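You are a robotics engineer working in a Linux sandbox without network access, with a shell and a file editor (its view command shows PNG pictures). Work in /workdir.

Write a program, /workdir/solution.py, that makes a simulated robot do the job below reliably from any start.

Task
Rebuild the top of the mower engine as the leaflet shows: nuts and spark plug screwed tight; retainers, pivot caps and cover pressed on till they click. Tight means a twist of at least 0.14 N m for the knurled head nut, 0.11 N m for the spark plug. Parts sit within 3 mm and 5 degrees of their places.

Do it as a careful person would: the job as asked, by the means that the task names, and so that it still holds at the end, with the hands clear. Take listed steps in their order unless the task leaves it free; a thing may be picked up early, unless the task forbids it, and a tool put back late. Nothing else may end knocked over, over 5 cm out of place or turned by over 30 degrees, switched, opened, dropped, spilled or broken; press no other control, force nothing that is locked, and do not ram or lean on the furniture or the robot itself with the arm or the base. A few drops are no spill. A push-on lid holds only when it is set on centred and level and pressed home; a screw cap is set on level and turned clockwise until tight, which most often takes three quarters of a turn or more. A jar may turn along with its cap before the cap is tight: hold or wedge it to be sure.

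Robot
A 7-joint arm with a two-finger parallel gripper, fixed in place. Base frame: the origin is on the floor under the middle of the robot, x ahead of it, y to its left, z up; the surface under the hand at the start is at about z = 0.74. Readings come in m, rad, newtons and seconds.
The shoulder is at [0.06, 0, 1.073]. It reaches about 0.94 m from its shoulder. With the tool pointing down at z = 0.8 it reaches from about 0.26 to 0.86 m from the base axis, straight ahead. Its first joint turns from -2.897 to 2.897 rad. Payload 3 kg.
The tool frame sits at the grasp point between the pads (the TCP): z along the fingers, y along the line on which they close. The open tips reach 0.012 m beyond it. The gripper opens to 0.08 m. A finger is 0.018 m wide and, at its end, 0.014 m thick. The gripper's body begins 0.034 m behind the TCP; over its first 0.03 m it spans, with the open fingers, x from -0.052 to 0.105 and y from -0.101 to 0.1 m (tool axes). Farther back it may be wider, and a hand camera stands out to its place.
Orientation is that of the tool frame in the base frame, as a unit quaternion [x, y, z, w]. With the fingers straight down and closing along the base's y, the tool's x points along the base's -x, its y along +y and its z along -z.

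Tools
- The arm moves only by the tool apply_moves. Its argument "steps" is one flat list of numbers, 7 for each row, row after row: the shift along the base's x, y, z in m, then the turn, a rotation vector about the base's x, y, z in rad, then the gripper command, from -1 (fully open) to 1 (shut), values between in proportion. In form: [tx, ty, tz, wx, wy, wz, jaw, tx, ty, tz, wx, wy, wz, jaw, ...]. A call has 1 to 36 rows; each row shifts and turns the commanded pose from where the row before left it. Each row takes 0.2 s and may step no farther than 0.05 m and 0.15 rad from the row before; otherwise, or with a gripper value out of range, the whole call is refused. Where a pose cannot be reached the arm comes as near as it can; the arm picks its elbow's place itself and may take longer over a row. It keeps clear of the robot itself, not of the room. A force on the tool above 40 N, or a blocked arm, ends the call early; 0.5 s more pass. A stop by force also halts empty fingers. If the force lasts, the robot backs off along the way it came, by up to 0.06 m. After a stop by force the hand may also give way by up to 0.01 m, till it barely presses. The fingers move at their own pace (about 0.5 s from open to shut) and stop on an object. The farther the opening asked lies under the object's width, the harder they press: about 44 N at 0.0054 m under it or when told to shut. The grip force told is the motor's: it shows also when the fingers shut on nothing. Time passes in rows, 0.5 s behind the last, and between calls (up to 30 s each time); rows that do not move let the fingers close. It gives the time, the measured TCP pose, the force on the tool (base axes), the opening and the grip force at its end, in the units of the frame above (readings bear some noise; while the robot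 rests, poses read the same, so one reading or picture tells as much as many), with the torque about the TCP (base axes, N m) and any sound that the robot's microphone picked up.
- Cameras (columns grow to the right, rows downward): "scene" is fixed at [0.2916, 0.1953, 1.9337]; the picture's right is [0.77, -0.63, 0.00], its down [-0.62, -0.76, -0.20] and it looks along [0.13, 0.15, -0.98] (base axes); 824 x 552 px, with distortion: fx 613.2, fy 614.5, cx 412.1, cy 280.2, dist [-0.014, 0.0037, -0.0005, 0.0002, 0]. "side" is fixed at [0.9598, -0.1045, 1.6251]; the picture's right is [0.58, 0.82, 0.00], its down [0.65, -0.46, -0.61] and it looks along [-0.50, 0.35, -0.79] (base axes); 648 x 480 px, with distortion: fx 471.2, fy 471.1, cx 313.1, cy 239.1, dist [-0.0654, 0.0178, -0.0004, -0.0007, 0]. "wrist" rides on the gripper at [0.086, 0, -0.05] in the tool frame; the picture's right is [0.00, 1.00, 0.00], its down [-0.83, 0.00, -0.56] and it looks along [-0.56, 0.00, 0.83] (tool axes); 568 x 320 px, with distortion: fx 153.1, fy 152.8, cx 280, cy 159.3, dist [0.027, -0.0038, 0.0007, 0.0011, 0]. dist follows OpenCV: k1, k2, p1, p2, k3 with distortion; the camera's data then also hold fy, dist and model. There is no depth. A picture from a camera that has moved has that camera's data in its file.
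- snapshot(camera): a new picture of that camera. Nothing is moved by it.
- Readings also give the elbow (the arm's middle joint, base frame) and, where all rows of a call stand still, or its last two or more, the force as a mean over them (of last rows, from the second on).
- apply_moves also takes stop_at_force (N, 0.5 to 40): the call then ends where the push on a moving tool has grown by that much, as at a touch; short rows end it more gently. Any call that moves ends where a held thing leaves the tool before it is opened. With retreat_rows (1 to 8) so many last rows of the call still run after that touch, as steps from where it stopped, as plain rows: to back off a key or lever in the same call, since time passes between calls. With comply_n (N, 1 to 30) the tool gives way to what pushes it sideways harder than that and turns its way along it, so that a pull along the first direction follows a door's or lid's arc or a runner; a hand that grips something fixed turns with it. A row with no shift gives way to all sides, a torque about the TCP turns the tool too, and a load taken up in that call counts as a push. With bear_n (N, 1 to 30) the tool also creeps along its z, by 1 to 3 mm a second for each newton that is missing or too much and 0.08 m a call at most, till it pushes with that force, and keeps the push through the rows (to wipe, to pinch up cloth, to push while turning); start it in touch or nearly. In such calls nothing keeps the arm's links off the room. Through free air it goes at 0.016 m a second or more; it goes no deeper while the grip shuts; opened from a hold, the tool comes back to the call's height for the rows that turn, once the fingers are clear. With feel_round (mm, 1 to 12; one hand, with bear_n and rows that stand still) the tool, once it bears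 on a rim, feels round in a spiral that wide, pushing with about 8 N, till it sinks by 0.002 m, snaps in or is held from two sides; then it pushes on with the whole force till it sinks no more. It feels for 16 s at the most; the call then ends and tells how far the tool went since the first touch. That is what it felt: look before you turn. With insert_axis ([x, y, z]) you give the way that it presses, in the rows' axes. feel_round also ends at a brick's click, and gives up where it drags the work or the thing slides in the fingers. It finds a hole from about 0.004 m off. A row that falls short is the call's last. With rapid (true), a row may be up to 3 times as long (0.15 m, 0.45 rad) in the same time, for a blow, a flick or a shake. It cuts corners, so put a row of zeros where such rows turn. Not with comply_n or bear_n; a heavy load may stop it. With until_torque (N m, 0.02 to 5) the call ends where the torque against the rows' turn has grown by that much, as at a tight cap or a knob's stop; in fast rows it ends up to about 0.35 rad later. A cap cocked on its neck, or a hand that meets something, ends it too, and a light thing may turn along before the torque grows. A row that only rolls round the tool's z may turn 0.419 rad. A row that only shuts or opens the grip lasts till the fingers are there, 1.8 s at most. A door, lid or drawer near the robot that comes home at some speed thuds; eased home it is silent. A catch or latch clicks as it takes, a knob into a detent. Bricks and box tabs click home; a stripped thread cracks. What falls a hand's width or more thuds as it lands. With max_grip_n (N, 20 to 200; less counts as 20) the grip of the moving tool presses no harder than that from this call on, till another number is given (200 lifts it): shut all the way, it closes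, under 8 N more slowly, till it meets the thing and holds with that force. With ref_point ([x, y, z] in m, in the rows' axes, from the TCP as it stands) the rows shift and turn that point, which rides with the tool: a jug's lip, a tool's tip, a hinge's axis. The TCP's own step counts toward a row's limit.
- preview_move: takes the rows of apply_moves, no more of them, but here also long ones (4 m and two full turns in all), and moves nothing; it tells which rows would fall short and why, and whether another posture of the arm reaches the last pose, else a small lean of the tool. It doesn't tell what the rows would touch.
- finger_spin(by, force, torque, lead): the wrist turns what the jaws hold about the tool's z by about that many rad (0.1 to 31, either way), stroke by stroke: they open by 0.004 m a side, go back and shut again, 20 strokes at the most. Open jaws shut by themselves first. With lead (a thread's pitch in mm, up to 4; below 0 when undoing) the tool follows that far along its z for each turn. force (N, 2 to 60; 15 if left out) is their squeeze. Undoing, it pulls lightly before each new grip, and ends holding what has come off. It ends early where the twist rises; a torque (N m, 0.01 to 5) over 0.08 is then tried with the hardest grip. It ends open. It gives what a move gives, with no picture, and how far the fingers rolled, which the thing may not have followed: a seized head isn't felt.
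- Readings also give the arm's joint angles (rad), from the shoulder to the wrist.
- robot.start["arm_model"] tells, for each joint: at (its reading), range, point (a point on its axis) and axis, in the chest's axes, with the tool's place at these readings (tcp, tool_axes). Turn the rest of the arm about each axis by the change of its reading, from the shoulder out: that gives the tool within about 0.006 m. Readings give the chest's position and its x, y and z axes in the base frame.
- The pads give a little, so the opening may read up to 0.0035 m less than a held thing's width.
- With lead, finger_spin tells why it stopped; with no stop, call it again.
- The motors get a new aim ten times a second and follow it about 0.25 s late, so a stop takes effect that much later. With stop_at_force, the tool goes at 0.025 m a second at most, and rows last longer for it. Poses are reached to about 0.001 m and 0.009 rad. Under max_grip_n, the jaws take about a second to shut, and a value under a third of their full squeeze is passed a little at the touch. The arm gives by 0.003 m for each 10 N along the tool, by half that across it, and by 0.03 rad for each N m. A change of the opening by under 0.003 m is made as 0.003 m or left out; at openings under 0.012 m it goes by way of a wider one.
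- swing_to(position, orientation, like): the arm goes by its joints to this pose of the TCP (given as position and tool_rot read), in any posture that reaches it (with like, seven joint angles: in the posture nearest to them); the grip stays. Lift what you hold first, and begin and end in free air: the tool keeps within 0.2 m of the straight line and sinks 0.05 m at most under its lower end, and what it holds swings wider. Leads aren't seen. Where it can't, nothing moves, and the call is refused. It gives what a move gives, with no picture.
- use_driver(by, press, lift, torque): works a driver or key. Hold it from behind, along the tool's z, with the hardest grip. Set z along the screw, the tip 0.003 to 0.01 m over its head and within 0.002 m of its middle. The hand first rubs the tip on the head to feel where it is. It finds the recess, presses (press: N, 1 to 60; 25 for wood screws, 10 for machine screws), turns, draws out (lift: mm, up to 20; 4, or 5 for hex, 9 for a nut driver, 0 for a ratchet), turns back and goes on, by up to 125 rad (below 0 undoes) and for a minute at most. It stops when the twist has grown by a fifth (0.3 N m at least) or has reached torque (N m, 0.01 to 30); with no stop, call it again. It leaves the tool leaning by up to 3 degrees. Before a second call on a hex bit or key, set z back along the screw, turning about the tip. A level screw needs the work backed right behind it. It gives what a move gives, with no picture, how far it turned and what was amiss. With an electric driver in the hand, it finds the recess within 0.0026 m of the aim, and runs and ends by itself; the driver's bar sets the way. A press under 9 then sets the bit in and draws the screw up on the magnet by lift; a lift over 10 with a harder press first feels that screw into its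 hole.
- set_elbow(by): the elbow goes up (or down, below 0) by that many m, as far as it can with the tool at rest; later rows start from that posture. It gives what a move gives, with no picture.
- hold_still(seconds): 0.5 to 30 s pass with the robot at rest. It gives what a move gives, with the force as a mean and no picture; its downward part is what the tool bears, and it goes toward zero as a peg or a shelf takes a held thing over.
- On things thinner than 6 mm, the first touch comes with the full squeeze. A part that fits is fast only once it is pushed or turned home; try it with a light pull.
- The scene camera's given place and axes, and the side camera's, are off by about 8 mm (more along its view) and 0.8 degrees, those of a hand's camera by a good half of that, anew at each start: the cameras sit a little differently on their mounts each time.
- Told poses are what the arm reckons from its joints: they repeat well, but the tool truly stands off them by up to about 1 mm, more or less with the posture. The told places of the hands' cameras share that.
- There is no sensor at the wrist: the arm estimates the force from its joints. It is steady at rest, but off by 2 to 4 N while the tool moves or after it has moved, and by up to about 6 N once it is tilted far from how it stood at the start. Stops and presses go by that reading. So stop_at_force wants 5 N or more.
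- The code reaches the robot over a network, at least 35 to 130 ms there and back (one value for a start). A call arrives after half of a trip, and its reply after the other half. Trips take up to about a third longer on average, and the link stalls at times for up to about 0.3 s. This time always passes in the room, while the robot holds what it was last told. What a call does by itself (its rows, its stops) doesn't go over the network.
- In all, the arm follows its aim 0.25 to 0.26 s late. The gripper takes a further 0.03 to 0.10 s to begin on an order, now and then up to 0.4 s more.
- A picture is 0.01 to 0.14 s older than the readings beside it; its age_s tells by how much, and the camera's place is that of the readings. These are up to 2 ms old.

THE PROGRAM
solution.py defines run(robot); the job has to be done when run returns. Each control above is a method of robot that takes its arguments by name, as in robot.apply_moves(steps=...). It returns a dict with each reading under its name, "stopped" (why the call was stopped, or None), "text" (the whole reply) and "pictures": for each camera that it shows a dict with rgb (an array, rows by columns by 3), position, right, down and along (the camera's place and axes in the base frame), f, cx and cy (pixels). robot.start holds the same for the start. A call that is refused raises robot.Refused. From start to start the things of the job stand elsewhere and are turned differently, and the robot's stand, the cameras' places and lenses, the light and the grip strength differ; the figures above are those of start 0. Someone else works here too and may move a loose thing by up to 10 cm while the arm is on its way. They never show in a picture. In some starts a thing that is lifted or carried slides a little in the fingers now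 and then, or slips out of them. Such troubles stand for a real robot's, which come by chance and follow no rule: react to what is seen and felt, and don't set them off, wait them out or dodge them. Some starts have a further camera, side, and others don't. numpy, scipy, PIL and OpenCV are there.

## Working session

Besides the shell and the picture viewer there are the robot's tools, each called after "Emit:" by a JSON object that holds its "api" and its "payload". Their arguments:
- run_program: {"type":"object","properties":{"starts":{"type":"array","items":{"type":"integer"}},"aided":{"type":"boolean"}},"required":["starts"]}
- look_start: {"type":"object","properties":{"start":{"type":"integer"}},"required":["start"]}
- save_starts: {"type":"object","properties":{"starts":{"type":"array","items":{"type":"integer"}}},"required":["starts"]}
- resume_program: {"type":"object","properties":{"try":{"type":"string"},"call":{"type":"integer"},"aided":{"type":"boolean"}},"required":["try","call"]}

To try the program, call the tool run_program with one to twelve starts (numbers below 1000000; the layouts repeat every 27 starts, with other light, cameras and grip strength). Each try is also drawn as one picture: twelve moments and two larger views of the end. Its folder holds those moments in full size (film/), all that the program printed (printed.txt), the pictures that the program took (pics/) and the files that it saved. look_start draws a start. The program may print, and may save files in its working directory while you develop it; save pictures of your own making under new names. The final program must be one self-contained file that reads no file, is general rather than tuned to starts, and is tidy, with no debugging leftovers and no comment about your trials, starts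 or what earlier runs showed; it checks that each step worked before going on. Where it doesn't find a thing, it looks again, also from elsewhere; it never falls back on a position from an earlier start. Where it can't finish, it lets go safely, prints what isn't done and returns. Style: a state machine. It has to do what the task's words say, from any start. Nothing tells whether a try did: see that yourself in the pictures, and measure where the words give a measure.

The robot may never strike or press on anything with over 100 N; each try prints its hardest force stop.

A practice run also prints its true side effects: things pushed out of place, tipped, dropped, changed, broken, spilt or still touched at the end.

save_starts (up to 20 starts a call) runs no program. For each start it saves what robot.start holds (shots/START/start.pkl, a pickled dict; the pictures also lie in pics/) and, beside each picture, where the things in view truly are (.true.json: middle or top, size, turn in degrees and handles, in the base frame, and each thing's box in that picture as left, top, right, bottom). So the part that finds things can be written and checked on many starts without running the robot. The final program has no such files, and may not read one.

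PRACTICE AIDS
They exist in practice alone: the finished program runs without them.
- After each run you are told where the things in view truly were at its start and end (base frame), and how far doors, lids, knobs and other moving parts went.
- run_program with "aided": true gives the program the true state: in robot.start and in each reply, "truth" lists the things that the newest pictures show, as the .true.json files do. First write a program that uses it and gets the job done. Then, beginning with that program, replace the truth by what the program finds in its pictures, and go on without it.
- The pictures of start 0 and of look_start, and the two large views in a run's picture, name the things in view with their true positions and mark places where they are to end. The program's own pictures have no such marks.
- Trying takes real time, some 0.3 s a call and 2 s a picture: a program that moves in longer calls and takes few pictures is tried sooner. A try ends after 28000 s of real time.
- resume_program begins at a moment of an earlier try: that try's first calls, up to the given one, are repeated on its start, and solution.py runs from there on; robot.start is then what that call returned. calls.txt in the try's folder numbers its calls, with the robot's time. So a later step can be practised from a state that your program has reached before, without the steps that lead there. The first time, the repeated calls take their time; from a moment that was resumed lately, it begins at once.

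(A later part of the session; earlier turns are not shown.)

```bash
cd /workdir
ls runs/021_start3; for r in 017 018 019 020 021 022 023 024 025 026; do echo "== $r"; head -c 900 runs/${r}_*/printed.txt; done 2>/dev/null | cut -c1-170 | head -120
```

```text
calls.txt
film
film.png
log.pkl
pics
printed.txt
solution.py
== 017
1 move [0.3932, 0.4603, 1.0161] [ 1.3 -0.7  0.9] [-1  4 -5] F [1.3, 1.1, -0.3] T [-0.04, 0.25, 0.04] gap 0.016 42.5 t 98.6  
2 move [0.3936, 0.4604, 0.9675] [ 1.7 -0.6  0.8] [-1  2 -5] F [0.5, 2.1, 0.5] T [-0.17, 0.24, 0.03] gap 0.016 43.3 t 100.3  
4 move [0.3932, 0.4603, 0.9614] [ 1.3 -0.7  8.7] [-1  2 -5] F [0.7, 2.0, 0.7] T [-0.15, 0.27, 0.04] gap 0.016 43.2 t 102.1 stopped in row 6: the force on the tool changed
nut bottom above head 8.700000000000003
6 turn 1 [0.3924, 0.4614, 0.961] [-0.8  1.1 -0.4] [1 2 6] F [-0.4, 1.5, 5.7] T [0.0, 0.17, 0.01] gap 0.016 42.8 t 103.7  
7 turn 2 [0.3925, 0.4614, 0.9609] [-0.7  1.1 -0.5] [1 4 4] F [0.5, 0.8, 3.9] T [-0.05, 0.23, 0.06] gap 0.016 43.1 t 105.3  
8 turn 3 [0.3926, 0.4614, 0.9608] [-0.6  1.1 -0.6] [ 3  2 -2] F [0.9, 2.3, 4.5] T [-0.03, 0.29, 0.05] gap 0.016 42.9 t 106.9  
9 turn 4 [0.3927, 0.4613, 0.9607] [-0.5  1.  -0.7] [== 018
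[0.852, 0.199, 0.098, 2.124, -0.038, 0.817, 1.066] [-174.72670085    0.45258072  179.86445199]
1 finger_spin [0.3926, 0.461, 0.9574] [-0.2  0.  -0.5] [  -2   -3 -714] F [-0.7, 0.7, -0.7] T [-0.1, 0.21, 0.01] gap 0.0462 0.1 t 230.6  {'fingers rolled': 16.406, 'strok
      fingers rolled: 16.406 | strokes: 6
time: 230.6
position: [0.3926, 0.461, 0.9574]
tool_rot: [0.392, 0.92, -0.003, 0.005]
ft_force: [-0.7, 0.7, -0.7]
mean force: [-0.72, 0.71, -0.62]
wrist_torque: [-0.1, 0.21, 0.01]
finger_gap: 0.0462
grip_force: 0.1
joint angles: [0.744, 0.206, 0.211, 2.119, -0.072, 0.826, 1.803]
elbow: [0.1539, 0.11, 1.366]
chest position: [-0.0002, 0.0001, 1.073]
chest axes: [[1.0, 0.0, 0.0], [0.0, 1.0, 0.0], [0.0, 0.0, 1.0]]
fingers rolled: 16.406
strokes: 6
[0.744, 0.206, 0.211, 2.119, -0.072, 0.826, 1.803] [-133.8417055     0.39232612  179.45916013]
3 grip [0.3926, 0.461, 0.9574] [0. 0. 0.] [== 019
1 finger_spin [0.3922, 0.4605, 0.9581] [-0.4 -0.5  0.8] [ -22   25 2340] F [-0.2, 2.0, 0.8] T [-0.22, 0.29, -0.06] gap 0.0462 0.1 t 282.9 the force on the tool passed its
      stops so far: 1, the hardest at 40 N | stopped: the force on the tool passed its limit at 40 N (the readings are from after the stop); the commanded pose is now the
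n: [-0.0002, 0.0001, 1.073]
chest axes: [[1.0, 0.0, 0.0], [0.0, 1.0, 0.0], [0.0, 0.0, 1.0]]
stops so far: 1, the hardest at 40 N
stopped: the force on the tool passed its limit at 40 N (the readings are from after the stop); the commanded pose is now the measured one
fingers rolled: 5.934
strokes: 3
[0.515, 0.22, 0.447, 2.119, -0.154, 0.836, -0.243] [105.53220436   0.69347547 179.08750948]
3 mov== 020
0 6 0.08 0.0168  | 1 1 0.04 0.0168  | 2 7 0.01 0.0168  | 3 3 0.02 0.0168  | 4 4 0.02 0.0168  | 5 6 -0.02 0.0168  | 6 6 -0.01 0.0168  | 7 4 -0.17 0.0168  | 8 8 0.04 0.0168
1 grip [0.3917, 0.4607, 0.9581] [0. 0. 0.] [-2  0 -8] F [0.4, 1.0, 0.9] T [0.01, 0.07, 0.06] gap 0.0276 0.1 t 338.7  
2 move [0.3915, 0.4609, 1.0286] [-0.2  0.2  0.5] [ 0  0 -8] F [-0.2, 0.6, 0.3] T [0.04, 0.03, 0.05] gap 0.0276 0.1 t 339.8  
3 move [0.5144, 0.2225, 1.0195] [ 0.4 -0.5 -0.5] [5 4 3] F [-0.5, 2.1, 1.2] T [-0.22, 0.11, -0.06] gap 0.0308 0.0 t 341.8  
4 move [0.5143, 0.2231, 0.79] [0.3 0.1 0. ] [5 4 2] F [-0.8, 0.8, 0.1] T [0.0, -0.1, -0.08] gap 0.0308 0.0 t 343.8  
5 move [0.5143, 0.2227, 0.7586] [ 0.3 -0.3  0.6] [0 0 0] F [-0.3, 2.3, 1.5] T [-0.25, 0.04, -0.06] gap 0.0308 0.0 t 345.3  
6 grip [0.5143, 0.2228, 0.7582] [ 0.3 -0.2  0.2] [0 0 0] F [-0.4, 1.9, 1.2] T [-0.22, 0.03, -0.06] gap 0.017 43.3 t 346.3  
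8 move [0.5136, 0.2229, 1.0201] [-0.4 -0.1  0.1] [0 0 0] F [0.4, 1.6, -0.1] T [-0.1, -0.03, -0.09] gap 0.017 43.1 t 348.3  
9 move [0.5084, 0.4384, 0.9956] [-0.2  0.3  == 022
1 grip [0.5067, 0.4434, 0.9593] [ 0.  -0.1 -0.1] [-3  0  2] F [-0.1, 1.3, -0.3] T [-0.14, -0.12, -0.05] gap 0.0258 0.1 t 477.9  
2 move [0.5062, 0.4422, 1.0278] [-0.5 -1.3 -1.6] [ -6   8 -17] F [1.2, 1.3, -0.2] T [0.0, 0.11, -0.05] gap 0.0258 0.1 t 479.0  
3 move [0.5529, 0.2098, 1.0201] [-0.1 -0.2  0.1] [-2 -1  3] F [0.3, 2.3, 0.0] T [-0.18, 0.21, 0.02] gap 0.0298 0.0 t 483.0  
4 move [0.5526, 0.2099, 0.7898] [-0.4 -0.1 -0.2] [-2 -1  2] F [0.5, 1.3, 0.3] T [-0.21, 0.19, 0.06] gap 0.0298 0.0 t 484.9  
5 move [0.5531, 0.2103, 0.7586] [0.1 0.3 0.6] [0 0 0] F [0.4, 0.4, 0.4] T [-0.13, -0.05, 0.13] gap 0.0298 0.0 t 486.5  
6 grip [0.5531, 0.2103, 0.7586] [0.1 0.3 0.6] [0 0 0] F [0.0, 0.3, 0.2] T [-0.12, -0.07, 0.14] gap 0.017 43.3 t 487.7  
7 move [0.5527, 0.2098, 1.0208] [-0.3 -0.2  0.8] [0 0 0] F [-0.1, 1.6, -0.8] T [0.01, 0.08, -0.03] gap 0.017 43.1 t 489.6  
8 move [0.4598, 0.3942, 0.996== 023
1 move [0.4494, 0.2056, 1.0391] [-0.6  0.6 -0.9] [ 4 -2  4] F [0.3, 1.1, 1.2] T [0.01, 0.19, -0.09] gap 0.0302 0.0 t 582.4  
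2 move [0.4499, 0.2059, 0.9396] [-0.1  0.9 -0.4] [-3  3 -3] F [0.9, 1.3, 1.1] T [-0.08, 0.18, 0.0] gap 0.0302 0.1 t 585.6  
[1.108, -0.127, -0.632, 2.571, -0.122, 0.679, 1.173]
3 move [0.4497, 0.2061, 0.7999] [-0.3  1.1 -0.1] [-2  1 -1] F [0.3, 1.2, 1.1] T [0.04, 0.17, 0.06] gap 0.0302 0.0 t 587.1  
5 move [0.4492, 0.2054, 0.9398] [-0.8  0.4 -0.2] [ 1 -2  0] F [0.5, 0.5, 0.0] T [-0.05, 0.21, 0.04] gap 0.0302 0.1 t 590.4  
6 move [0.4491, 0.2062, 0.9402] [-0.9  1.2  0.2] [1 2 3] F [0.6, 0.8, 1.2] T [0.09, 0.19, -0.15] gap 0.0302 0.1 t 593.3  
7 move [0.45, 0.2062, 0.9401] [0.  1.2 0.1] [ 2 -4  3] F [1.2, 1.6, 0.8] T [-0.14, 0.34, 0.02] gap 0.0302 0.0 t 595.1  
[0.97, -0.131, -0.368, 2.635, -1.098, 0.698, -1.052]
8 move [0.4428, 0.2107, 0.7903] [-0.6  1.2  0.3] [ 2 -== 024
1 move [0.4212, 0.422, 0.9844] [0.6 0.  0.4] [-2  0 -2] F [-0.8, 0.1, 1.4] T [-0.09, 0.18, 0.11] gap 0.021 42.9 t 613.5  
3 move [0.4206, 0.4226, 0.9705] [0.  0.6 6.5] [0 0 0] F [-0.5, -0.5, 3.0] T [-0.02, 0.18, 0.31] gap 0.021 42.8 t 616.0 stopped in row 9: F changed by as much as was asked
tip above head -7.600000000000051
5 raw [0.4192, 0.4248, 0.9705] [-1.4  2.2  0. ] [0 3 1] F [-1.2, 3.2, 2.1] T [-0.1, 0.25, 0.32] gap 0.0212 43.2 t 617.4  
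7 raw [0.4192, 0.4248, 0.9705] [ 0.  0. -3.] [-3  4 -1] F [-0.6, 2.4, -6.5] T [-0.09, 0.31, 0.33] gap 0.021 42.8 t 619.0  
8 raw [0.4192, 0.4248, 0.9705] [0. 0. 0.] [0 0 0] F [0.3, 0.2, 1.8] T [-0.12, 0.25, 0.29] gap 0.021 43.1 t 620.6  
9 grip [0.4194, 0.4247, 0.9705] [ 0.2 -0.1  0. ] [0 0 0] F [0.9, -0.7, 1.8] T [-0.11, 0.24, 0.3] gap 0.034 0.0 t 621.6  
11 move [0.3744, 0.4057, 1.0048]== 025
1 move [0.3742, 0.4054, 1.0849] [-0.3 -0.2  0.2] [0 0 0] F [-0.3, 0.6, -0.1] T [-0.06, 0.06, 0.13] gap 0.034 0.1 t 624.0  
2 swing_to [0.4262, 0.4269, 1.0652] [ 51.7  21.3 -19.5] [-1253  -146  2328] F [-0.1, 0.9, 1.5] T [-0.11, 0.27, -0.09] gap 0.034 0.0 t 630.0  
[1.002, 0.047, -0.143, 2.026, 0.01, 1.065, -2.117]
3 move [0.4256, 0.4259, 1.0149] [-0.2 -0.6 -0.3] [-3 -6 -6] F [1.1, 1.7, 2.1] T [-0.19, 0.26, 0.06] gap 0.024 0.1 t 631.1  
4 move [0.4251, 0.4267, 0.9723] [-0.7  0.2  0.1] [1 6 2] F [0.7, 0.9, 1.7] T [-0.14, 0.29, 0.1] gap 0.024 0.1 t 633.6  
6 grip [0.4251, 0.4271, 0.9724] [-0.7  0.6  0.2] [3 6 2] F [0.8, 2.3, 1.7] T [-0.11, 0.28, 0.13] gap 0.011 43.1 t 634.6  
7 raw [0.4254, 0.427, 0.9718] [-0.4  0.5 -0.4] [-5 -3 -2] F [-0.2, 4.3, 1.2] T [-0.01, 0.21, 0.1] gap 0.011 42.9 t 637.6  
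[0.10 0.02 z36.4 F2.2 g11.0]  [-0.13 -0.06 z36.5 F0.3 g11.0]  [-0.13 0.08 z36.2 F1.9 g11.0]  [-== 026
1 grip [0.4251, 0.4269, 0.9619] [-0.1  0.   0. ] [  0   0 -18] F [-0.2, 0.6, 2.1] T [-0.08, 0.08, 0.05] gap 0.0304 0.0 t 702.4  
2 move [0.4253, 0.4261, 1.0417] [ 0.1 -0.8 -0.2] [  0   0 -18] F [-0.2, 1.8, 1.0] T [-0.19, 0.13, -0.09] gap 0.0304 0.1 t 703.5  
3 swing_to [0.4603, 0.4611, 1.0101] [ 35.1  34.2 -31.8] [  -5    4 1006] F [0.4, 0.5, 1.2] T [-0.08, 0.11, -0.01] gap 0.0304 0.2 t 705.6  
4 move [0.4596, 0.4614, 1.0102] [-0.2  0.2  0. ] [5 4 0] F [0.8, 0.7, 1.3] T [-0.08, 0.14, -0.03] gap 0.08 0.0 t 707.0  
6 move [0.4594, 0.4619, 1.0102] [-0.4  0.7  0. ] [-2 -6 -4] F [1.1, 0.6, 1.1] T [0.13, 0.3, -0.03] gap 0.08 0.0 t 709.2  
8 move [0.4596, 0.4614, 1.0102] [-0.2  0.2  0. ] [ 3  0 -6] F [0.5, 2.2, 1.0] T [-0.21, 0.1, 0.05] gap 0.08 0.0 t 712.7  
10 move [0.4597, 0.4614, 1.0102] [-0.1  0.2  0. ] [-2  1  0] F [-1.0, 1.6, 1.3] T [-0.13, -0.03, 0.03] gap 0.08 0.1 t 715.0  
12 move [0.
```

```bash
cd /workdir; ls; ls src dev; wc -l src/*; cat src/a_base.py src/b_kin.py
```

```text
dev
pics
runs
shots
solution.py
src
start0
tmp
dev:
__pycache__
base0.py
calall.py
det.py
exp.py
fit.py
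lib.py
plan1.py
plan2.py
rec.py
show.py
stats.py
u.py
v1.py

src:
a_base.py
b_kin.py
c_view.py
d_fit.py
e_parts.py
f_find.py
g_arm.py
h_plan.py
  103 src/a_base.py
  148 src/b_kin.py
  154 src/c_view.py
  193 src/d_fit.py
  129 src/e_parts.py
  113 src/f_find.py
  105 src/g_arm.py
  195 src/h_plan.py
 1140 total
"""Rebuilds the top of a mower engine: gasket, head, nuts, plug, valve gear and cover.

Lengths are metres in the robot's base frame, except for the drawings of the parts and of the
hand, which are in millimetres. The engine's frame has its origin in the middle of the bore, +y
toward the push rod holes and +z up; the gasket and the head use the same frame.
"""
import itertools
from dataclasses import dataclass, field, replace

import cv2
import numpy as np
from scipy import ndimage
from scipy.spatial.transform import Rotation

MM = 1e-3
DEG = np.pi / 180
UP = np.array([0.0, 0.0, 1.0])


class Trouble(Exception):
    """A step did not work; the state machine decides what comes next."""


# ------------------------------------------------------------------------------------------------
# Poses
# ------------------------------------------------------------------------------------------------

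def turn(axis, angle):
    return Rotation.from_rotvec(np.multiply(axis, angle)).as_matrix()


def rotvec(matrix):
    return Rotation.from_matrix(matrix).as_rotvec()


def wrap(angle, period=2 * np.pi):
    return (angle + period / 2) % period - period / 2


def unit(v):
    return np.asarray(v, float) / (np.linalg.norm(v, axis=-1, keepdims=True) + 1e-12)


def heading(angle):
    return np.array([np.cos(angle), np.sin(angle), 0.0])


def pointing(yaw, pitch=0.0):
    """Tool axes with the camera looking toward yaw and the fingers leant that way by pitch."""
    return turn(UP, yaw) @ turn([0, -1, 0], pitch) @ np.diag([-1.0, 1.0, -1.0])


class Pose:
    """A place p and axes R; pose(x, y, z) is the point with these local millimetres."""

    def __init__(self, p, R=np.eye(3)):
        self.p, self.R = np.array(p, float), np.array(R, float)

    @staticmethod
    def flat(x, y, z, yaw=0.0):
        return Pose([x, y, z], turn(UP, yaw))

    @property
    def yaw(self):
        return np.arctan2(self.R[1, 0] - self.R[0, 1], self.R[0, 0] + self.R[1, 1])

    @property
    def tilt(self):
        return np.arccos(np.clip(self.R[2, 2], -1, 1))

    def __call__(self, x=0.0, y=0.0, z=0.0):
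        return self.p + self.R @ [x, y, z] * MM

    def __matmul__(self, other):
        return Pose(self.p + self.R @ other.p, self.R @ other.R)

    def inverse(self):
        return Pose(-self.R.T @ self.p, self.R.T)

    def points(self, local):
        return self.p + np.asarray(local) @ self.R.T * MM

    def local(self, points):
        return (np.asarray(points) - self.p) @ self.R / MM

    def shifted(self, shift):
        return Pose(self.p + shift, self.R)

    def raised(self, millimetres):
        return self.shifted(UP * millimetres * MM)

    def moved(self, x=0.0, y=0.0, z=0.0, yaw=0.0):
        return Pose(self(x, y, z), self.R @ turn(UP, yaw))

    def level(self):
        return Pose(self.p, turn(UP, self.yaw))


def apart(a, b):
    """Horizontal distance in millimetres."""
    return float(np.linalg.norm((np.asarray(a) - b)[:2])) / MM


# ------------------------------------------------------------------------------------------------
# The arm's shape and its joints
# ------------------------------------------------------------------------------------------------

def lattice(xs, ys, zs, radius):
    return np.array([(x, y, z, radius) for x in xs for y in ys for z in zs], float)


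# Balls (x, y, z, radius) in the tool frame. FINGER is the +y finger with the jaws shut.
FINGER = np.vstack([lattice((-9, 0, 9), (0, 7, 14), (12,), 0)]
                   + [lattice((-4.5, 4.5), (4.5, thick - 4.5), (z,), 4.6) for z, thick in
                      ((7, 14), (1, 14.5), (-5, 16), (-12, 19), (-19, 22), (-26, 25), (-32, 27))])
HAND = np.vstack([lattice(np.linspace(-22, 22, 5), np.linspace(-100, 100, 21), (-35,), 1),
                  lattice((-14, 14), np.linspace(-88, 88, 9), (-52, -76), 16),
                  lattice((0,), np.linspace(-70, 70, 7), (-98,), 33),
                  lattice((-42,), (-12, 0, 12), (-50, -65, -80), 12),
                  lattice((-52,), (-22, 0, 22), (-40,), 0),
                  lattice((93,), (0,), (-61,), 24), lattice((45, 70), (-8, 8), (-72, -95), 20),
                  lattice((0,), (0,), (-140, -175, -210, -245), 49)])
# Balls along the forearm (toward the wrist, along the wrist's hinge, radius) from the wrist.
FOREARM = np.array([(-384, 0, 62), (-340, 0, 60), (-300, 0, 58), (-260, 0, 58), (-220, 8, 56),
                    (-185, 35, 46), (-150, 68, 38), (-115, 82, 38), (-80, 86, 40), (-45, 84, 46),
                    (0, 74, 56), (0, 35, 52), (0, -5, 54)], float)


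def hand_balls(gap, care):
    """The hand's balls at this opening, each swollen by the room that it wants around it."""
    finger = FINGER + [0, gap / 2, 0, 1.5]
    return np.vstack([finger, finger * [1, -1, 1, 1], HAND + [0, 0, 0, care]])


class Chain:
    """Forward and inverse kinematics from the robot's own description, for many poses at once."""

    JOINT_ROOM = np.array([0.1, 0.1, 0.1, 0.1, 0.1, 0.1, 0.2])

    def __init__(self, start):
        model = start["arm_model"]
        chest = Pose(start["chest position"], np.transpose(start["chest axes"]))
        self.at = np.array(model["at"])
        self.low, self.high = np.transpose(model["range"])
        self.point = chest.points(np.array(model["point"]) / MM)
        self.axis = unit(np.array(model["axis"]) @ chest.R.T)
        self.tool = chest @ Pose(model["tcp"], Rotation.from_matrix(
            np.transpose(model["tool_axes"])).as_matrix())
        self.shoulder = self.point[1]
        self.cross = np.array([np.cross(np.eye(3), a) for a in self.axis])

    def azimuth(self, p):
        return np.arctan2(p[..., 1] - self.shoulder[1], p[..., 0] - self.shoulder[0])

    def radius(self, p):
        return np.linalg.norm((p - self.shoulder)[..., :2], axis=-1)

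    def forward(self, q):
        """Tool places, tool axes, joint points and joint axes for the postures q."""
        R, t = np.tile(np.eye(3), (len(q), 1, 1)), np.zeros((len(q), 3))
        points, axes = [], []
        for point, axis, K, angle in zip(self.point, self.axis, self.cross, (q - self.at).T):
            points.append(R @ point + t)
            axes.append(R @ axis)
            angle = angle[:, None, None]
            R = R @ (np.eye(3) + np.sin(angle) * K + (1 - np.cos(angle)) * (K @ K))
            t = points[-1] - R @ point
        return R @ self.tool.p + t, R @ self.tool.R, np.stack(points, 1), np.stack(axes, 1)

    def guess(self, p, R):
        """A plain elbow-up posture near each pose, with the last joint inside its range."""
        azimuth = self.azimuth(p - 0.2 * R[:, :, 2])
        q = np.tile([0.0, 0.4, 0.0, 1.8, 0.0, 0.94, 0.0], (len(p), 1))
        q[:, 0] = azimuth
        ahead = self.forward(q)[1]
        roll = np.arctan2(np.sum(R[:, :, 0] * ahead[:, :, 1] - R[:, :, 1] * ahead[:, :, 0], 1),
                          np.sum(R[:, :, 0] * ahead[:, :, 0] + R[:, :, 1] * ahead[:, :, 1], 1))
        middle = (self.low[6] + self.high[6]) / 2
        q[:, 6] = middle + wrap(roll - middle)
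        return q

    def solve(self, poses, swivel=None, seed=None):
        """Postures for these poses, and which are good; swivel leans the elbow's hinge."""
        p, R = np.array([pose.p for pose in poses]), np.array([pose.R for pose in poses])
        q = self.guess(p, R) if seed is None else np.broadcast_to(seed, (len(p), 7)).copy()
        if swivel is None:
            swivel = self.forward(q)[3][:, 3, 2]
        for _ in range(40):
            at, axes_now, points, axes = self.forward(q)
            error = np.c_[p - at, 0.3 * rotvec(R @ axes_now.transpose(0, 2, 1)),
                          0.1 * (swivel - axes[:, 3, 2])]
            if abs(error).max() < 2e-5:
                break
            lean = np.cross(axes, axes[:, 3:4])[:, :, 2:] * (np.arange(7) < 3)[:, None]
            J = np.concatenate([np.cross(axes, at[:, None] - points), 0.3 * axes, 0.1 * lean], 2)
            step = np.linalg.solve(J @ J.transpose(0, 2, 1) + 1e-4 * np.eye(7),
                                   J @ error[:, :, None])[:, :, 0]
            step /= np.maximum(1, abs(step).max(1, keepdims=True) / 0.4)
            q = np.clip(q + step, self.low + self.JOINT_ROOM, self.high - self.JOINT_ROOM)
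        return q, (abs(error[:, :6]).max(1) < 5e-4) & (q[:, 3] > 0.62)

    def arm_balls(self, q):
        """Centres (posture, ball, 3) and radii of balls that cover the forearm and the wrist."""
        _, _, points, axes = self.forward(q)
        wrist, along, hinge = points[:, 5, None], axes[:, 4, None], axes[:, 5, None]
        centres = wrist + (FOREARM[:, :1] * along + FOREARM[:, 1:2] * hinge) * MM
        elbow = points[:, 3, None] + np.array([[-55], [55]]) * axes[:, 3, None] * MM
        return np.concatenate([centres, elbow], 1), np.r_[FOREARM[:, 2], 62, 62]


# ------------------------------------------------------------------------------------------------
# Obstacles
# ------------------------------------------------------------------------------------------------

def box_points(low, high):
    return np.array(list(itertools.product(*zip(low, high))), float)


class Solid:
    """A box between two corners in a pose's frame, swollen sideways by a radius."""

    def __init__(self, pose, low, high, radius=0.0):
        low, high = np.array(low, float), np.array(high, float)
        self.pose = Pose(pose(*(low + high) / 2), pose.R)
        self.half, self.radius = (high - low) / 2, radius
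        self.reach = np.linalg.norm(self.half) + radius

    def corners(self):
        half = self.half + [self.radius, self.radius, 0]
        return self.pose.points(box_points(-half, half))

    def distance(self, points):
        """Signed distance in millimetres."""
        d = abs(self.pose.local(points)) - self.half
        side = (np.hypot(np.maximum(d[..., 0], 0), np.maximum(d[..., 1], 0))
                + np.minimum(np.maximum(d[..., 0], d[..., 1]), 0) - self.radius)
        return (np.hypot(np.maximum(side, 0), np.maximum(d[..., 2], 0))
                + np.minimum(np.maximum(side, d[..., 2]), 0))


def room(solids, centres, radii, enough=40.0):
    """Least free space (mm, at most enough) between each set of balls and the solids."""
    least = np.full(len(centres), enough)
    low, high = centres.min((0, 1)), centres.max((0, 1))
    for solid in solids:
        nearest = np.clip(solid.pose.p, low, high)
        if np.linalg.norm(nearest - solid.pose.p) / MM < solid.reach + radii.max() + enough:
            least = np.minimum(least, (solid.distance(centres) - radii).min(1))
    return least
```

```bash
cd /workdir; cat src/c_view.py src/d_fit.py
```

```text
# ------------------------------------------------------------------------------------------------
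# Pictures
# ------------------------------------------------------------------------------------------------

class View:
    """One picture with its lens and place. mount is the camera's offset from its told place."""

    def __init__(self, picture, mount=None, hand=None, gap=80.0):
        self.rgb = np.asarray(picture["rgb"], np.float32)
        self.height, self.width = self.rgb.shape[:2]
        self.focal = np.array([picture["f"], picture.get("fy", picture["f"])])
        self.centre = np.array([picture["cx"], picture["cy"]])
        self.lens = np.array(picture.get("dist", np.zeros(5)), float)
        axes = np.transpose([picture[k] for k in ("right", "down", "along")])
        self.told = Pose(picture["position"], Rotation.from_matrix(axes).as_matrix())
        self.mount = np.zeros(6) if mount is None else mount
        self.hand, self.gap = hand, gap
        self.widest = 1.08 * np.linalg.norm([self.width, self.height] / self.focal) / 2
        self.cache = {}

    @property
    def camera(self):
        return self.told @ Pose(self.mount[:3], turn(self.mount[3:], 1))

    def pixels(self, points, camera=None):
        """Where the points show; those outside the lens's field go far off the picture."""
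        d = (camera or self.camera).local(points)
        xy = d[..., :2] / np.maximum(d[..., 2:], 1e-3)
        r = np.sum(xy * xy, -1, keepdims=True)
        outside = r > self.widest ** 2
        r = np.minimum(r, self.widest ** 2)
        k1, k2, p1, p2, k3 = self.lens
        bent = (xy * (1 + r * (k1 + r * (k2 + r * k3)) + 2 * xy[..., :1] * p2 + 2 * xy[..., 1:] * p1)
                + r * [p2, p1])
        return np.where(outside, xy / np.maximum(1, abs(xy).max(-1, keepdims=True) / 20), bent) * self.focal + self.centre

    def rays(self, pixels):
        matrix = np.array([[self.focal[0], 0, self.centre[0]], [0, self.focal[1], self.centre[1]],
                           [0, 0, 1]])
        xy = cv2.undistortPoints(np.asarray(pixels, float).reshape(-1, 1, 2), matrix, self.lens)
        return unit(np.c_[xy[:, 0], np.ones(len(xy))] @ self.camera.R.T)

    def on_plane(self, pixels, z):
        rays, eye = self.rays(pixels), self.camera.p
        return eye + rays * ((z - eye[2]) / np.minimum(rays[:, 2:], -1e-3))

    def sample(self, image, pixels, border=0.0):
        at = np.asarray(pixels, np.float32)
        flat = at.reshape(-1, at.shape[-2] if at.ndim > 2 else 1, 2)
        got = cv2.remap(image, flat, None, cv2.INTER_LINEAR, borderValue=(border,) * 4)
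        return got.reshape(at.shape[:-1] + image.shape[2:])

    def paint(self, mask, points, value=0.0, grow=0):
        """Fills the outline of a convex set of points."""
        a, b = np.triu_indices(len(points), 1)
        share = np.linspace(0, 1, 9)[:, None, None]
        points = (points[a] * share + points[b] * (1 - share)).reshape(-1, 3)
        points = points[self.camera.local(points)[:, 2] > 5]
        if len(points) > 2:
            hull = cv2.convexHull(np.int32(self.pixels(points) * 16))
            cv2.fillConvexPoly(mask, hull, value, shift=4)
            if grow:
                cv2.polylines(mask, [hull], True, value, 2 * grow, shift=4)

    @property
    def open(self):
        """1 where the picture shows the room, 0 at its border and on the robot's own fingers."""
        if "open" not in self.cache:
            mask = np.zeros((self.height, self.width), np.float32)
            mask[3:-3, 3:-3] = 1
            if self.hand is not None:
                for side, piece in itertools.product((-1, 1), FINGER_OUTLINE):
                    corners = (piece + [0, self.gap / 2, 0]) * [1, side, 1]
                    self.paint(mask, self.hand.points(corners), grow=1)
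                mask[int(self.pixels(self.hand(24, 0, -34))[1]) - 6:] = 0
            self.cache["open"] = mask
        return self.cache["open"]

    @property
    def tint(self):
        """Redness, blueness and lightness as logarithms, zero for the table's wood."""
        if "tint" not in self.cache:
            r, g, b = np.moveaxis(np.log(self.rgb + 6), 2, 0)
            tint = np.dstack([r - g, b - g, (r + g) / 2])
            wood = (tint[..., 0] > 0.12) & (tint[..., 0] < 0.35) & (tint[..., 1] < -0.33)
            base = np.median(tint[wood], axis=0) if wood.mean() > 0.02 else (0.22, -0.43, 5.1)
            self.cache["tint"] = (tint - base).astype(np.float32)
        return self.cache["tint"]

    def coloured(self, *names):
        """1 where the nearest of the COLOURS is one of these."""
        if "colour" not in self.cache:
            self.cache["colour"] = np.argmin([np.sum(((self.tint - tint) * [1, 1, 0.3]) ** 2, -1)
                                              for tint in COLOURS.values()], 0)
        return np.float32([name in names for name in COLOURS])[self.cache["colour"]]

    def clear_of(self, solids):
        """Like open, but also 0 where one of the solids stands in the way."""
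        mask = self.open.copy()
        for solid in solids:
            self.paint(mask, solid.corners(), grow=1)
        return mask


COLOURS = {"wood": (0, 0, 0), "shade": (0.02, -0.02, -0.6), "pale": (-0.04, 0.16, 0.05),
           "grey": (-0.2, 0.36, 0), "black": (-0.16, 0.35, -1.2), "blue": (-0.32, 0.72, -1.1),
           "brass": (0.08, -0.5, -0.3), "copper": (0.36, -0.2, -0.35), "red": (0.5, 0.06, -0.45)}


FINGER_OUTLINE = [box_points((-9.5, 0, -7), (9.5, 14.5, 12.5)),
                  np.vstack([box_points((-10, 7, -7), (10, 15, -6)),
                             box_points((-11, 12, -36), (11, 28, -34))])]


class Sheet:
    """A square grid of points on a level plane, on which pictures are laid out from above."""

    def __init__(self, views, middle, half, step, hiding=()):
        self.views, self.middle, self.step = views, np.array(middle, float), step
        self.size = 2 * int(half / step) + 1
        self.points = self.point(*np.indices((self.size, self.size)))
        self.layers = []
        for view in views:
            pixels = view.pixels(self.points)
            distance = np.linalg.norm(self.points - view.camera.p, axis=-1)
            steep = (view.camera.p[2] - self.middle[2]) / distance
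            weight = view.sample(view.clear_of(hiding), pixels) * (steep > 0.4) / distance ** 3
            self.layers.append((view, pixels, np.float32(weight)))
        self.weight = sum(weight for _, _, weight in self.layers)
        self.seen = np.float32(self.weight > 0)

    def point(self, i, j):
        offset = np.stack(np.broadcast_arrays(i - self.size // 2, j - self.size // 2, 0), -1)
        return self.middle + offset * self.step * MM

    def blend(self, image_of):
        return sum(view.sample(image_of(view), pixels) * weight
                   for view, pixels, weight in self.layers) / (self.weight + 1e-9)

    def share(self, *colours):
        return self.blend(lambda view: view.coloured(*colours))

    def mean(self, image, stencil):
        """The mean of the image under the stencil at each cell, and how much of it is in sight."""
        stencil = np.float32(stencil) / np.sum(stencil)
        seen = cv2.filter2D(self.seen, -1, stencil, borderType=cv2.BORDER_CONSTANT)
        return cv2.filter2D(image, -1, stencil, borderType=cv2.BORDER_CONSTANT) / (seen + 1e-3), seen

    def offsets(self, reach):
        """Offsets (mm) of the cells of a stencil from its middle."""
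        cells = np.arange(-int(reach / self.step) - 1, int(reach / self.step) + 2) * self.step
        return np.stack(np.meshgrid(cells, cells, [0.0], indexing="ij"), -1)[:, :, 0]


# ------------------------------------------------------------------------------------------------
# Fitting a drawing to pictures. A drawing is a function of the eye's place in the part's frame. It
# gives rows of point, outward direction, tangent and sign (+1: lighter outside, 0: any contrast).
# ------------------------------------------------------------------------------------------------

def edge_rows(points, outward, tangent, sign):
    points = np.atleast_2d(points)
    return np.column_stack([points, np.broadcast_to(outward, points.shape),
                            np.broadcast_to(tangent, points.shape), np.full(len(points), sign)])


def ring(x, y, z, radius, count=24):
    angle = np.arange(count) * 2 * np.pi / count
    return np.c_[x + radius * np.cos(angle), y + radius * np.sin(angle), np.full(count, z)]


def circle(x, y, z, radius, count, sign):
    outward = ring(0, 0, 0, 1, count)
    return edge_rows(ring(x, y, z, radius, count), outward, np.cross(UP, outward), sign)


def line(a, b, outward, count, sign):
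    share = (np.arange(count)[:, None] + 0.5) / count
    return edge_rows(a + share * np.subtract(b, a), outward, unit(np.subtract(b, a)), sign)


def frame(x0, x1, y0, y1, z, corner, count, sign=0):
    """The straight parts of a rectangle's outline."""
    return np.vstack([line((x0 + corner, y0, z), (x1 - corner, y0, z), (0, -1, 0), count, sign),
                      line((x0 + corner, y1, z), (x1 - corner, y1, z), (0, 1, 0), count, sign),
                      line((x0, y0 + corner, z), (x0, y1 - corner, z), (-1, 0, 0), count, sign),
                      line((x1, y0 + corner, z), (x1, y1 - corner, z), (1, 0, 0), count, sign)])


def flanks(x, y, radius, bottom, top, eye, count):
    """The two side edges of an upright cylinder."""
    toward = np.arctan2(eye[1] - y, eye[0] - x)
    spread = np.arccos(min(radius / np.hypot(eye[0] - x, eye[1] - y), 0.99))
    return np.vstack([line((x, y, bottom) + radius * out, (x, y, top) + radius * out, out, count, 0)
                      for out in (heading(toward - spread), heading(toward + spread))])


def turned(*profile):
    """Points on a solid of revolution round z, from (radius, z) pairs."""
    return np.vstack([ring(0, 0, z, radius) for radius, z in profile])


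def slab(x0, x1, y0, y1, z0, z1, corner):
    """Points on a box with rounded upright edges."""
    return np.vstack([ring(x, y, z, corner, 16) for x in (x0 + corner, x1 - corner)
                      for y in (y0 + corner, y1 - corner) for z in (z0, z1)])


def outline(bodies, eye, spacing, sign=0):
    """The silhouette of a union of convex bodies, each given as points."""
    ahead = unit(np.vstack(bodies).mean(0) - eye)
    across = unit(np.cross(ahead, np.eye(3)[np.argmin(abs(ahead))]))
    basis = np.c_[across, np.cross(ahead, across)]

    def flat(points):
        return np.float32(1000 * ((points - eye) @ basis) / ((points - eye) @ ahead)[:, None])

    hulls = [body[cv2.convexHull(flat(body), returnPoints=False)[:, 0]] for body in bodies]
    rows = []
    for hull in hulls:
        steps = np.roll(hull, -1, 0) - hull
        ends = np.cumsum(np.linalg.norm(np.cross(steps, unit(hull - eye)), axis=1)) + 1e-9
        along = np.arange(spacing / 2, ends[-1], spacing)
        k = np.searchsorted(ends, along)
        points = hull[k] + steps[k] * (1 - (ends[k] - along) / np.diff(ends, prepend=0)[k])[:, None]
        outward = unit(np.cross(steps[k], points - eye))
        outward *= np.sign(np.sum(outward * (points - hull.mean(0)), 1))[:, None]
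        free = np.ones(len(points), bool)
        for other in (flat(h) for h in hulls if h is not hull):
            free &= [cv2.pointPolygonTest(other, tuple(map(float, q)), False) < 0
                     for q in flat(points + 0.5 * outward)]
        rows.append(edge_rows(points, outward, unit(steps[k]), sign)[free])
    return np.vstack(rows)


def unhidden(rows, bodies, eye):
    """The rows that none of the convex bodies hides."""
    keep = np.ones(len(rows), bool)
    for body in bodies:
        ahead = unit(body.mean(0) - eye)
        across = unit(np.cross(ahead, np.eye(3)[np.argmin(abs(ahead))]))
        d = np.vstack([body, rows[:, :3]]) - eye
        depth = d @ ahead
        flat = np.float32(1000 * d @ np.c_[across, np.cross(ahead, across)] / depth[:, None])
        hull = cv2.convexHull(flat[:len(body)])
        keep &= [cv2.pointPolygonTest(hull, tuple(map(float, q)), True) < -8
                 for q in flat[len(body):]]
    return rows[keep]


def edge_normals(view, pose, rows, camera=None):
    """Each row's pixel and the outward direction of its edge in the picture."""
    at, out, along = view.pixels(pose.points(np.stack(
        [rows[:, :3], rows[:, :3] + 0.1 * rows[:, 3:6], rows[:, :3] + 0.1 * rows[:, 6:9]])), camera)
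    normal = unit((along - at)[:, ::-1] * [-1, 1])
    return at, normal * np.sign(np.sum((out - at) * normal, 1))[:, None]


def edge_strength(change, sign):
    return np.where(sign == 0, np.linalg.norm(change, axis=-1) / 1.73, change.mean(-1) * sign)


def find_edges(view, pose, rows, reach, camera):
    """The strongest edge within reach (pixels) of each row: pixel, normal and weight."""
    at, normal = edge_normals(view, pose, rows, camera)
    offsets = np.arange(-reach - 1.5, reach + 1.51, 0.25)
    probes = at[:, None] + offsets[:, None] * normal[:, None]
    profile = view.sample(view.rgb, probes)
    slope = ndimage.gaussian_filter1d(profile, 1.8, axis=1, order=1)[:, 5:-5] * 4
    strength = edge_strength(slope, rows[:, 9:]) * 100 / (profile.mean((1, 2))[:, None] + 30)
    k = np.argmax(strength * (1 - 0.3 * (offsets[5:-5] / reach) ** 2), 1)
    k = np.clip(k, 1, strength.shape[1] - 2)
    a, b, c = (strength[np.arange(len(k)), k + i] for i in (-1, 0, 1))
    shift = offsets[5:-5][k] + 0.25 * np.clip(0.5 * (a - c) / np.minimum(a - 2 * b + c, -1e-6), -2, 2)
    seen = view.sample(view.open, probes[:, [5, len(offsets) // 2, -6]]).min(1) > 0.99
    found = seen & (b > 2) & (b > 0.97 * np.maximum(a, c))
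    return at + normal * shift[:, None], normal, found * np.minimum(b / 9, 1), seen


def contrast(view, poses, rows):
    """How well the picture shows the drawing's edges at each of many poses, from 0 to 1."""
    sides = np.stack([rows[:, :3] - rows[:, 3:6] * 2.5, rows[:, :3] + rows[:, 3:6] * 2.5])
    at = view.pixels(np.array([pose.points(sides) for pose in poses]))
    inner, outer = np.moveaxis(view.sample(view.rgb, at), 1, 0)
    seen = view.sample(view.open, at).min(1)
    strength = edge_strength(outer - inner, rows[:, 9]) / ((outer + inner).mean(-1) / 2 + 30)
    return np.mean(np.clip(strength / 0.2, -0.5, 1) * seen, 1)


FLAT = (0.02, 0.02, 0, 0, 0, 0.3)
FLAT_ANY_HEIGHT = (0.02, 0.02, 0.02, 0, 0, 0.3)
FREE = (0.02, 0.02, 0.02, 0.2, 0.2, 0.3)
ROUND = (0.02, 0.02, 0, 0, 0, 0)


@dataclass
class Fit:
    pose: Pose
    match: float    # share of the edges in sight that lie where the drawing has them
    seen: float     # share of the drawing that is in sight
    mount: np.ndarray


def fit(views, drawing, pose, freedom, reaches=(5, 3, 2, 1.5), axes=np.eye(3), calibrate=False):
    """Moves pose till the drawing lies on the pictures' edges.

    freedom is how far it is expected to shift along and turn about the given axes (0: not at
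    all). With calibrate the offset of the camera on its mount is found along with it.
    """
    count = len(views)
    spread = np.r_[freedom, np.full(6, 0.01 * calibrate), np.tile(np.repeat([3e-4, 6e-4], 3), count)]
    spread = np.maximum(spread, 1e-8)
    x = np.zeros(len(spread))

    def placed(x):
        return Pose(pose.p + axes @ x[:3], turn(axes @ x[3:6], 1) @ pose.R)

    def camera(x, i):
        offset = views[i].mount + x[6:12] + x[12 + 6 * i:18 + 6 * i]
        return views[i].told @ Pose(offset[:3], turn(offset[3:], 1))

    def misses(x, i):
        at, normal = edges[i][:2]
        return np.sum((views[i].pixels(placed(x).points(rows[i][:, :3]), camera(x, i)) - at) * normal, 1)

    for reach in reaches:
        rows = [drawing(placed(x).local(view.camera.p)) for view in views]
        edges = [find_edges(view, placed(x), rows[i], reach, camera(x, i))
                 for i, view in enumerate(views)]
        slopes = []
        for i in range(count):
            here, slope = misses(x, i), np.zeros((len(rows[i]), len(x)))
            for j in np.flatnonzero(spread[:6] > 1e-8).tolist() + list(range(6, 12)):
                slope[:, j] = (misses(x + 1e-6 * np.eye(len(x))[j], i) - here) / 1e-6
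            slope[:, 12 + 6 * i:18 + 6 * i] = slope[:, 6:12]
            slopes.append(slope)
        slope, trust = np.vstack(slopes), np.concatenate([e[2] for e in edges])
        miss = np.concatenate([misses(x, i) for i in range(count)])
        for width in np.array([1, 0.7, 0.5, 0.35, 0.35]) * reach:
            weight = trust / (1 + (miss / width) ** 2) ** 2 / 0.35 ** 2
            step = -np.linalg.solve(slope.T @ (slope * weight[:, None]) + np.diag(spread ** -2.0),
                                    slope.T @ (weight * miss) + x / spread ** 2)
            x, miss = x + step, miss + slope @ step
    seen = np.concatenate([e[3] for e in edges])
    return Fit(placed(x), np.sum((abs(miss) < 0.7) & (trust > 0)) / max(seen.sum(), 1), seen.mean(),
               views[0].mount + x[6:12])
```

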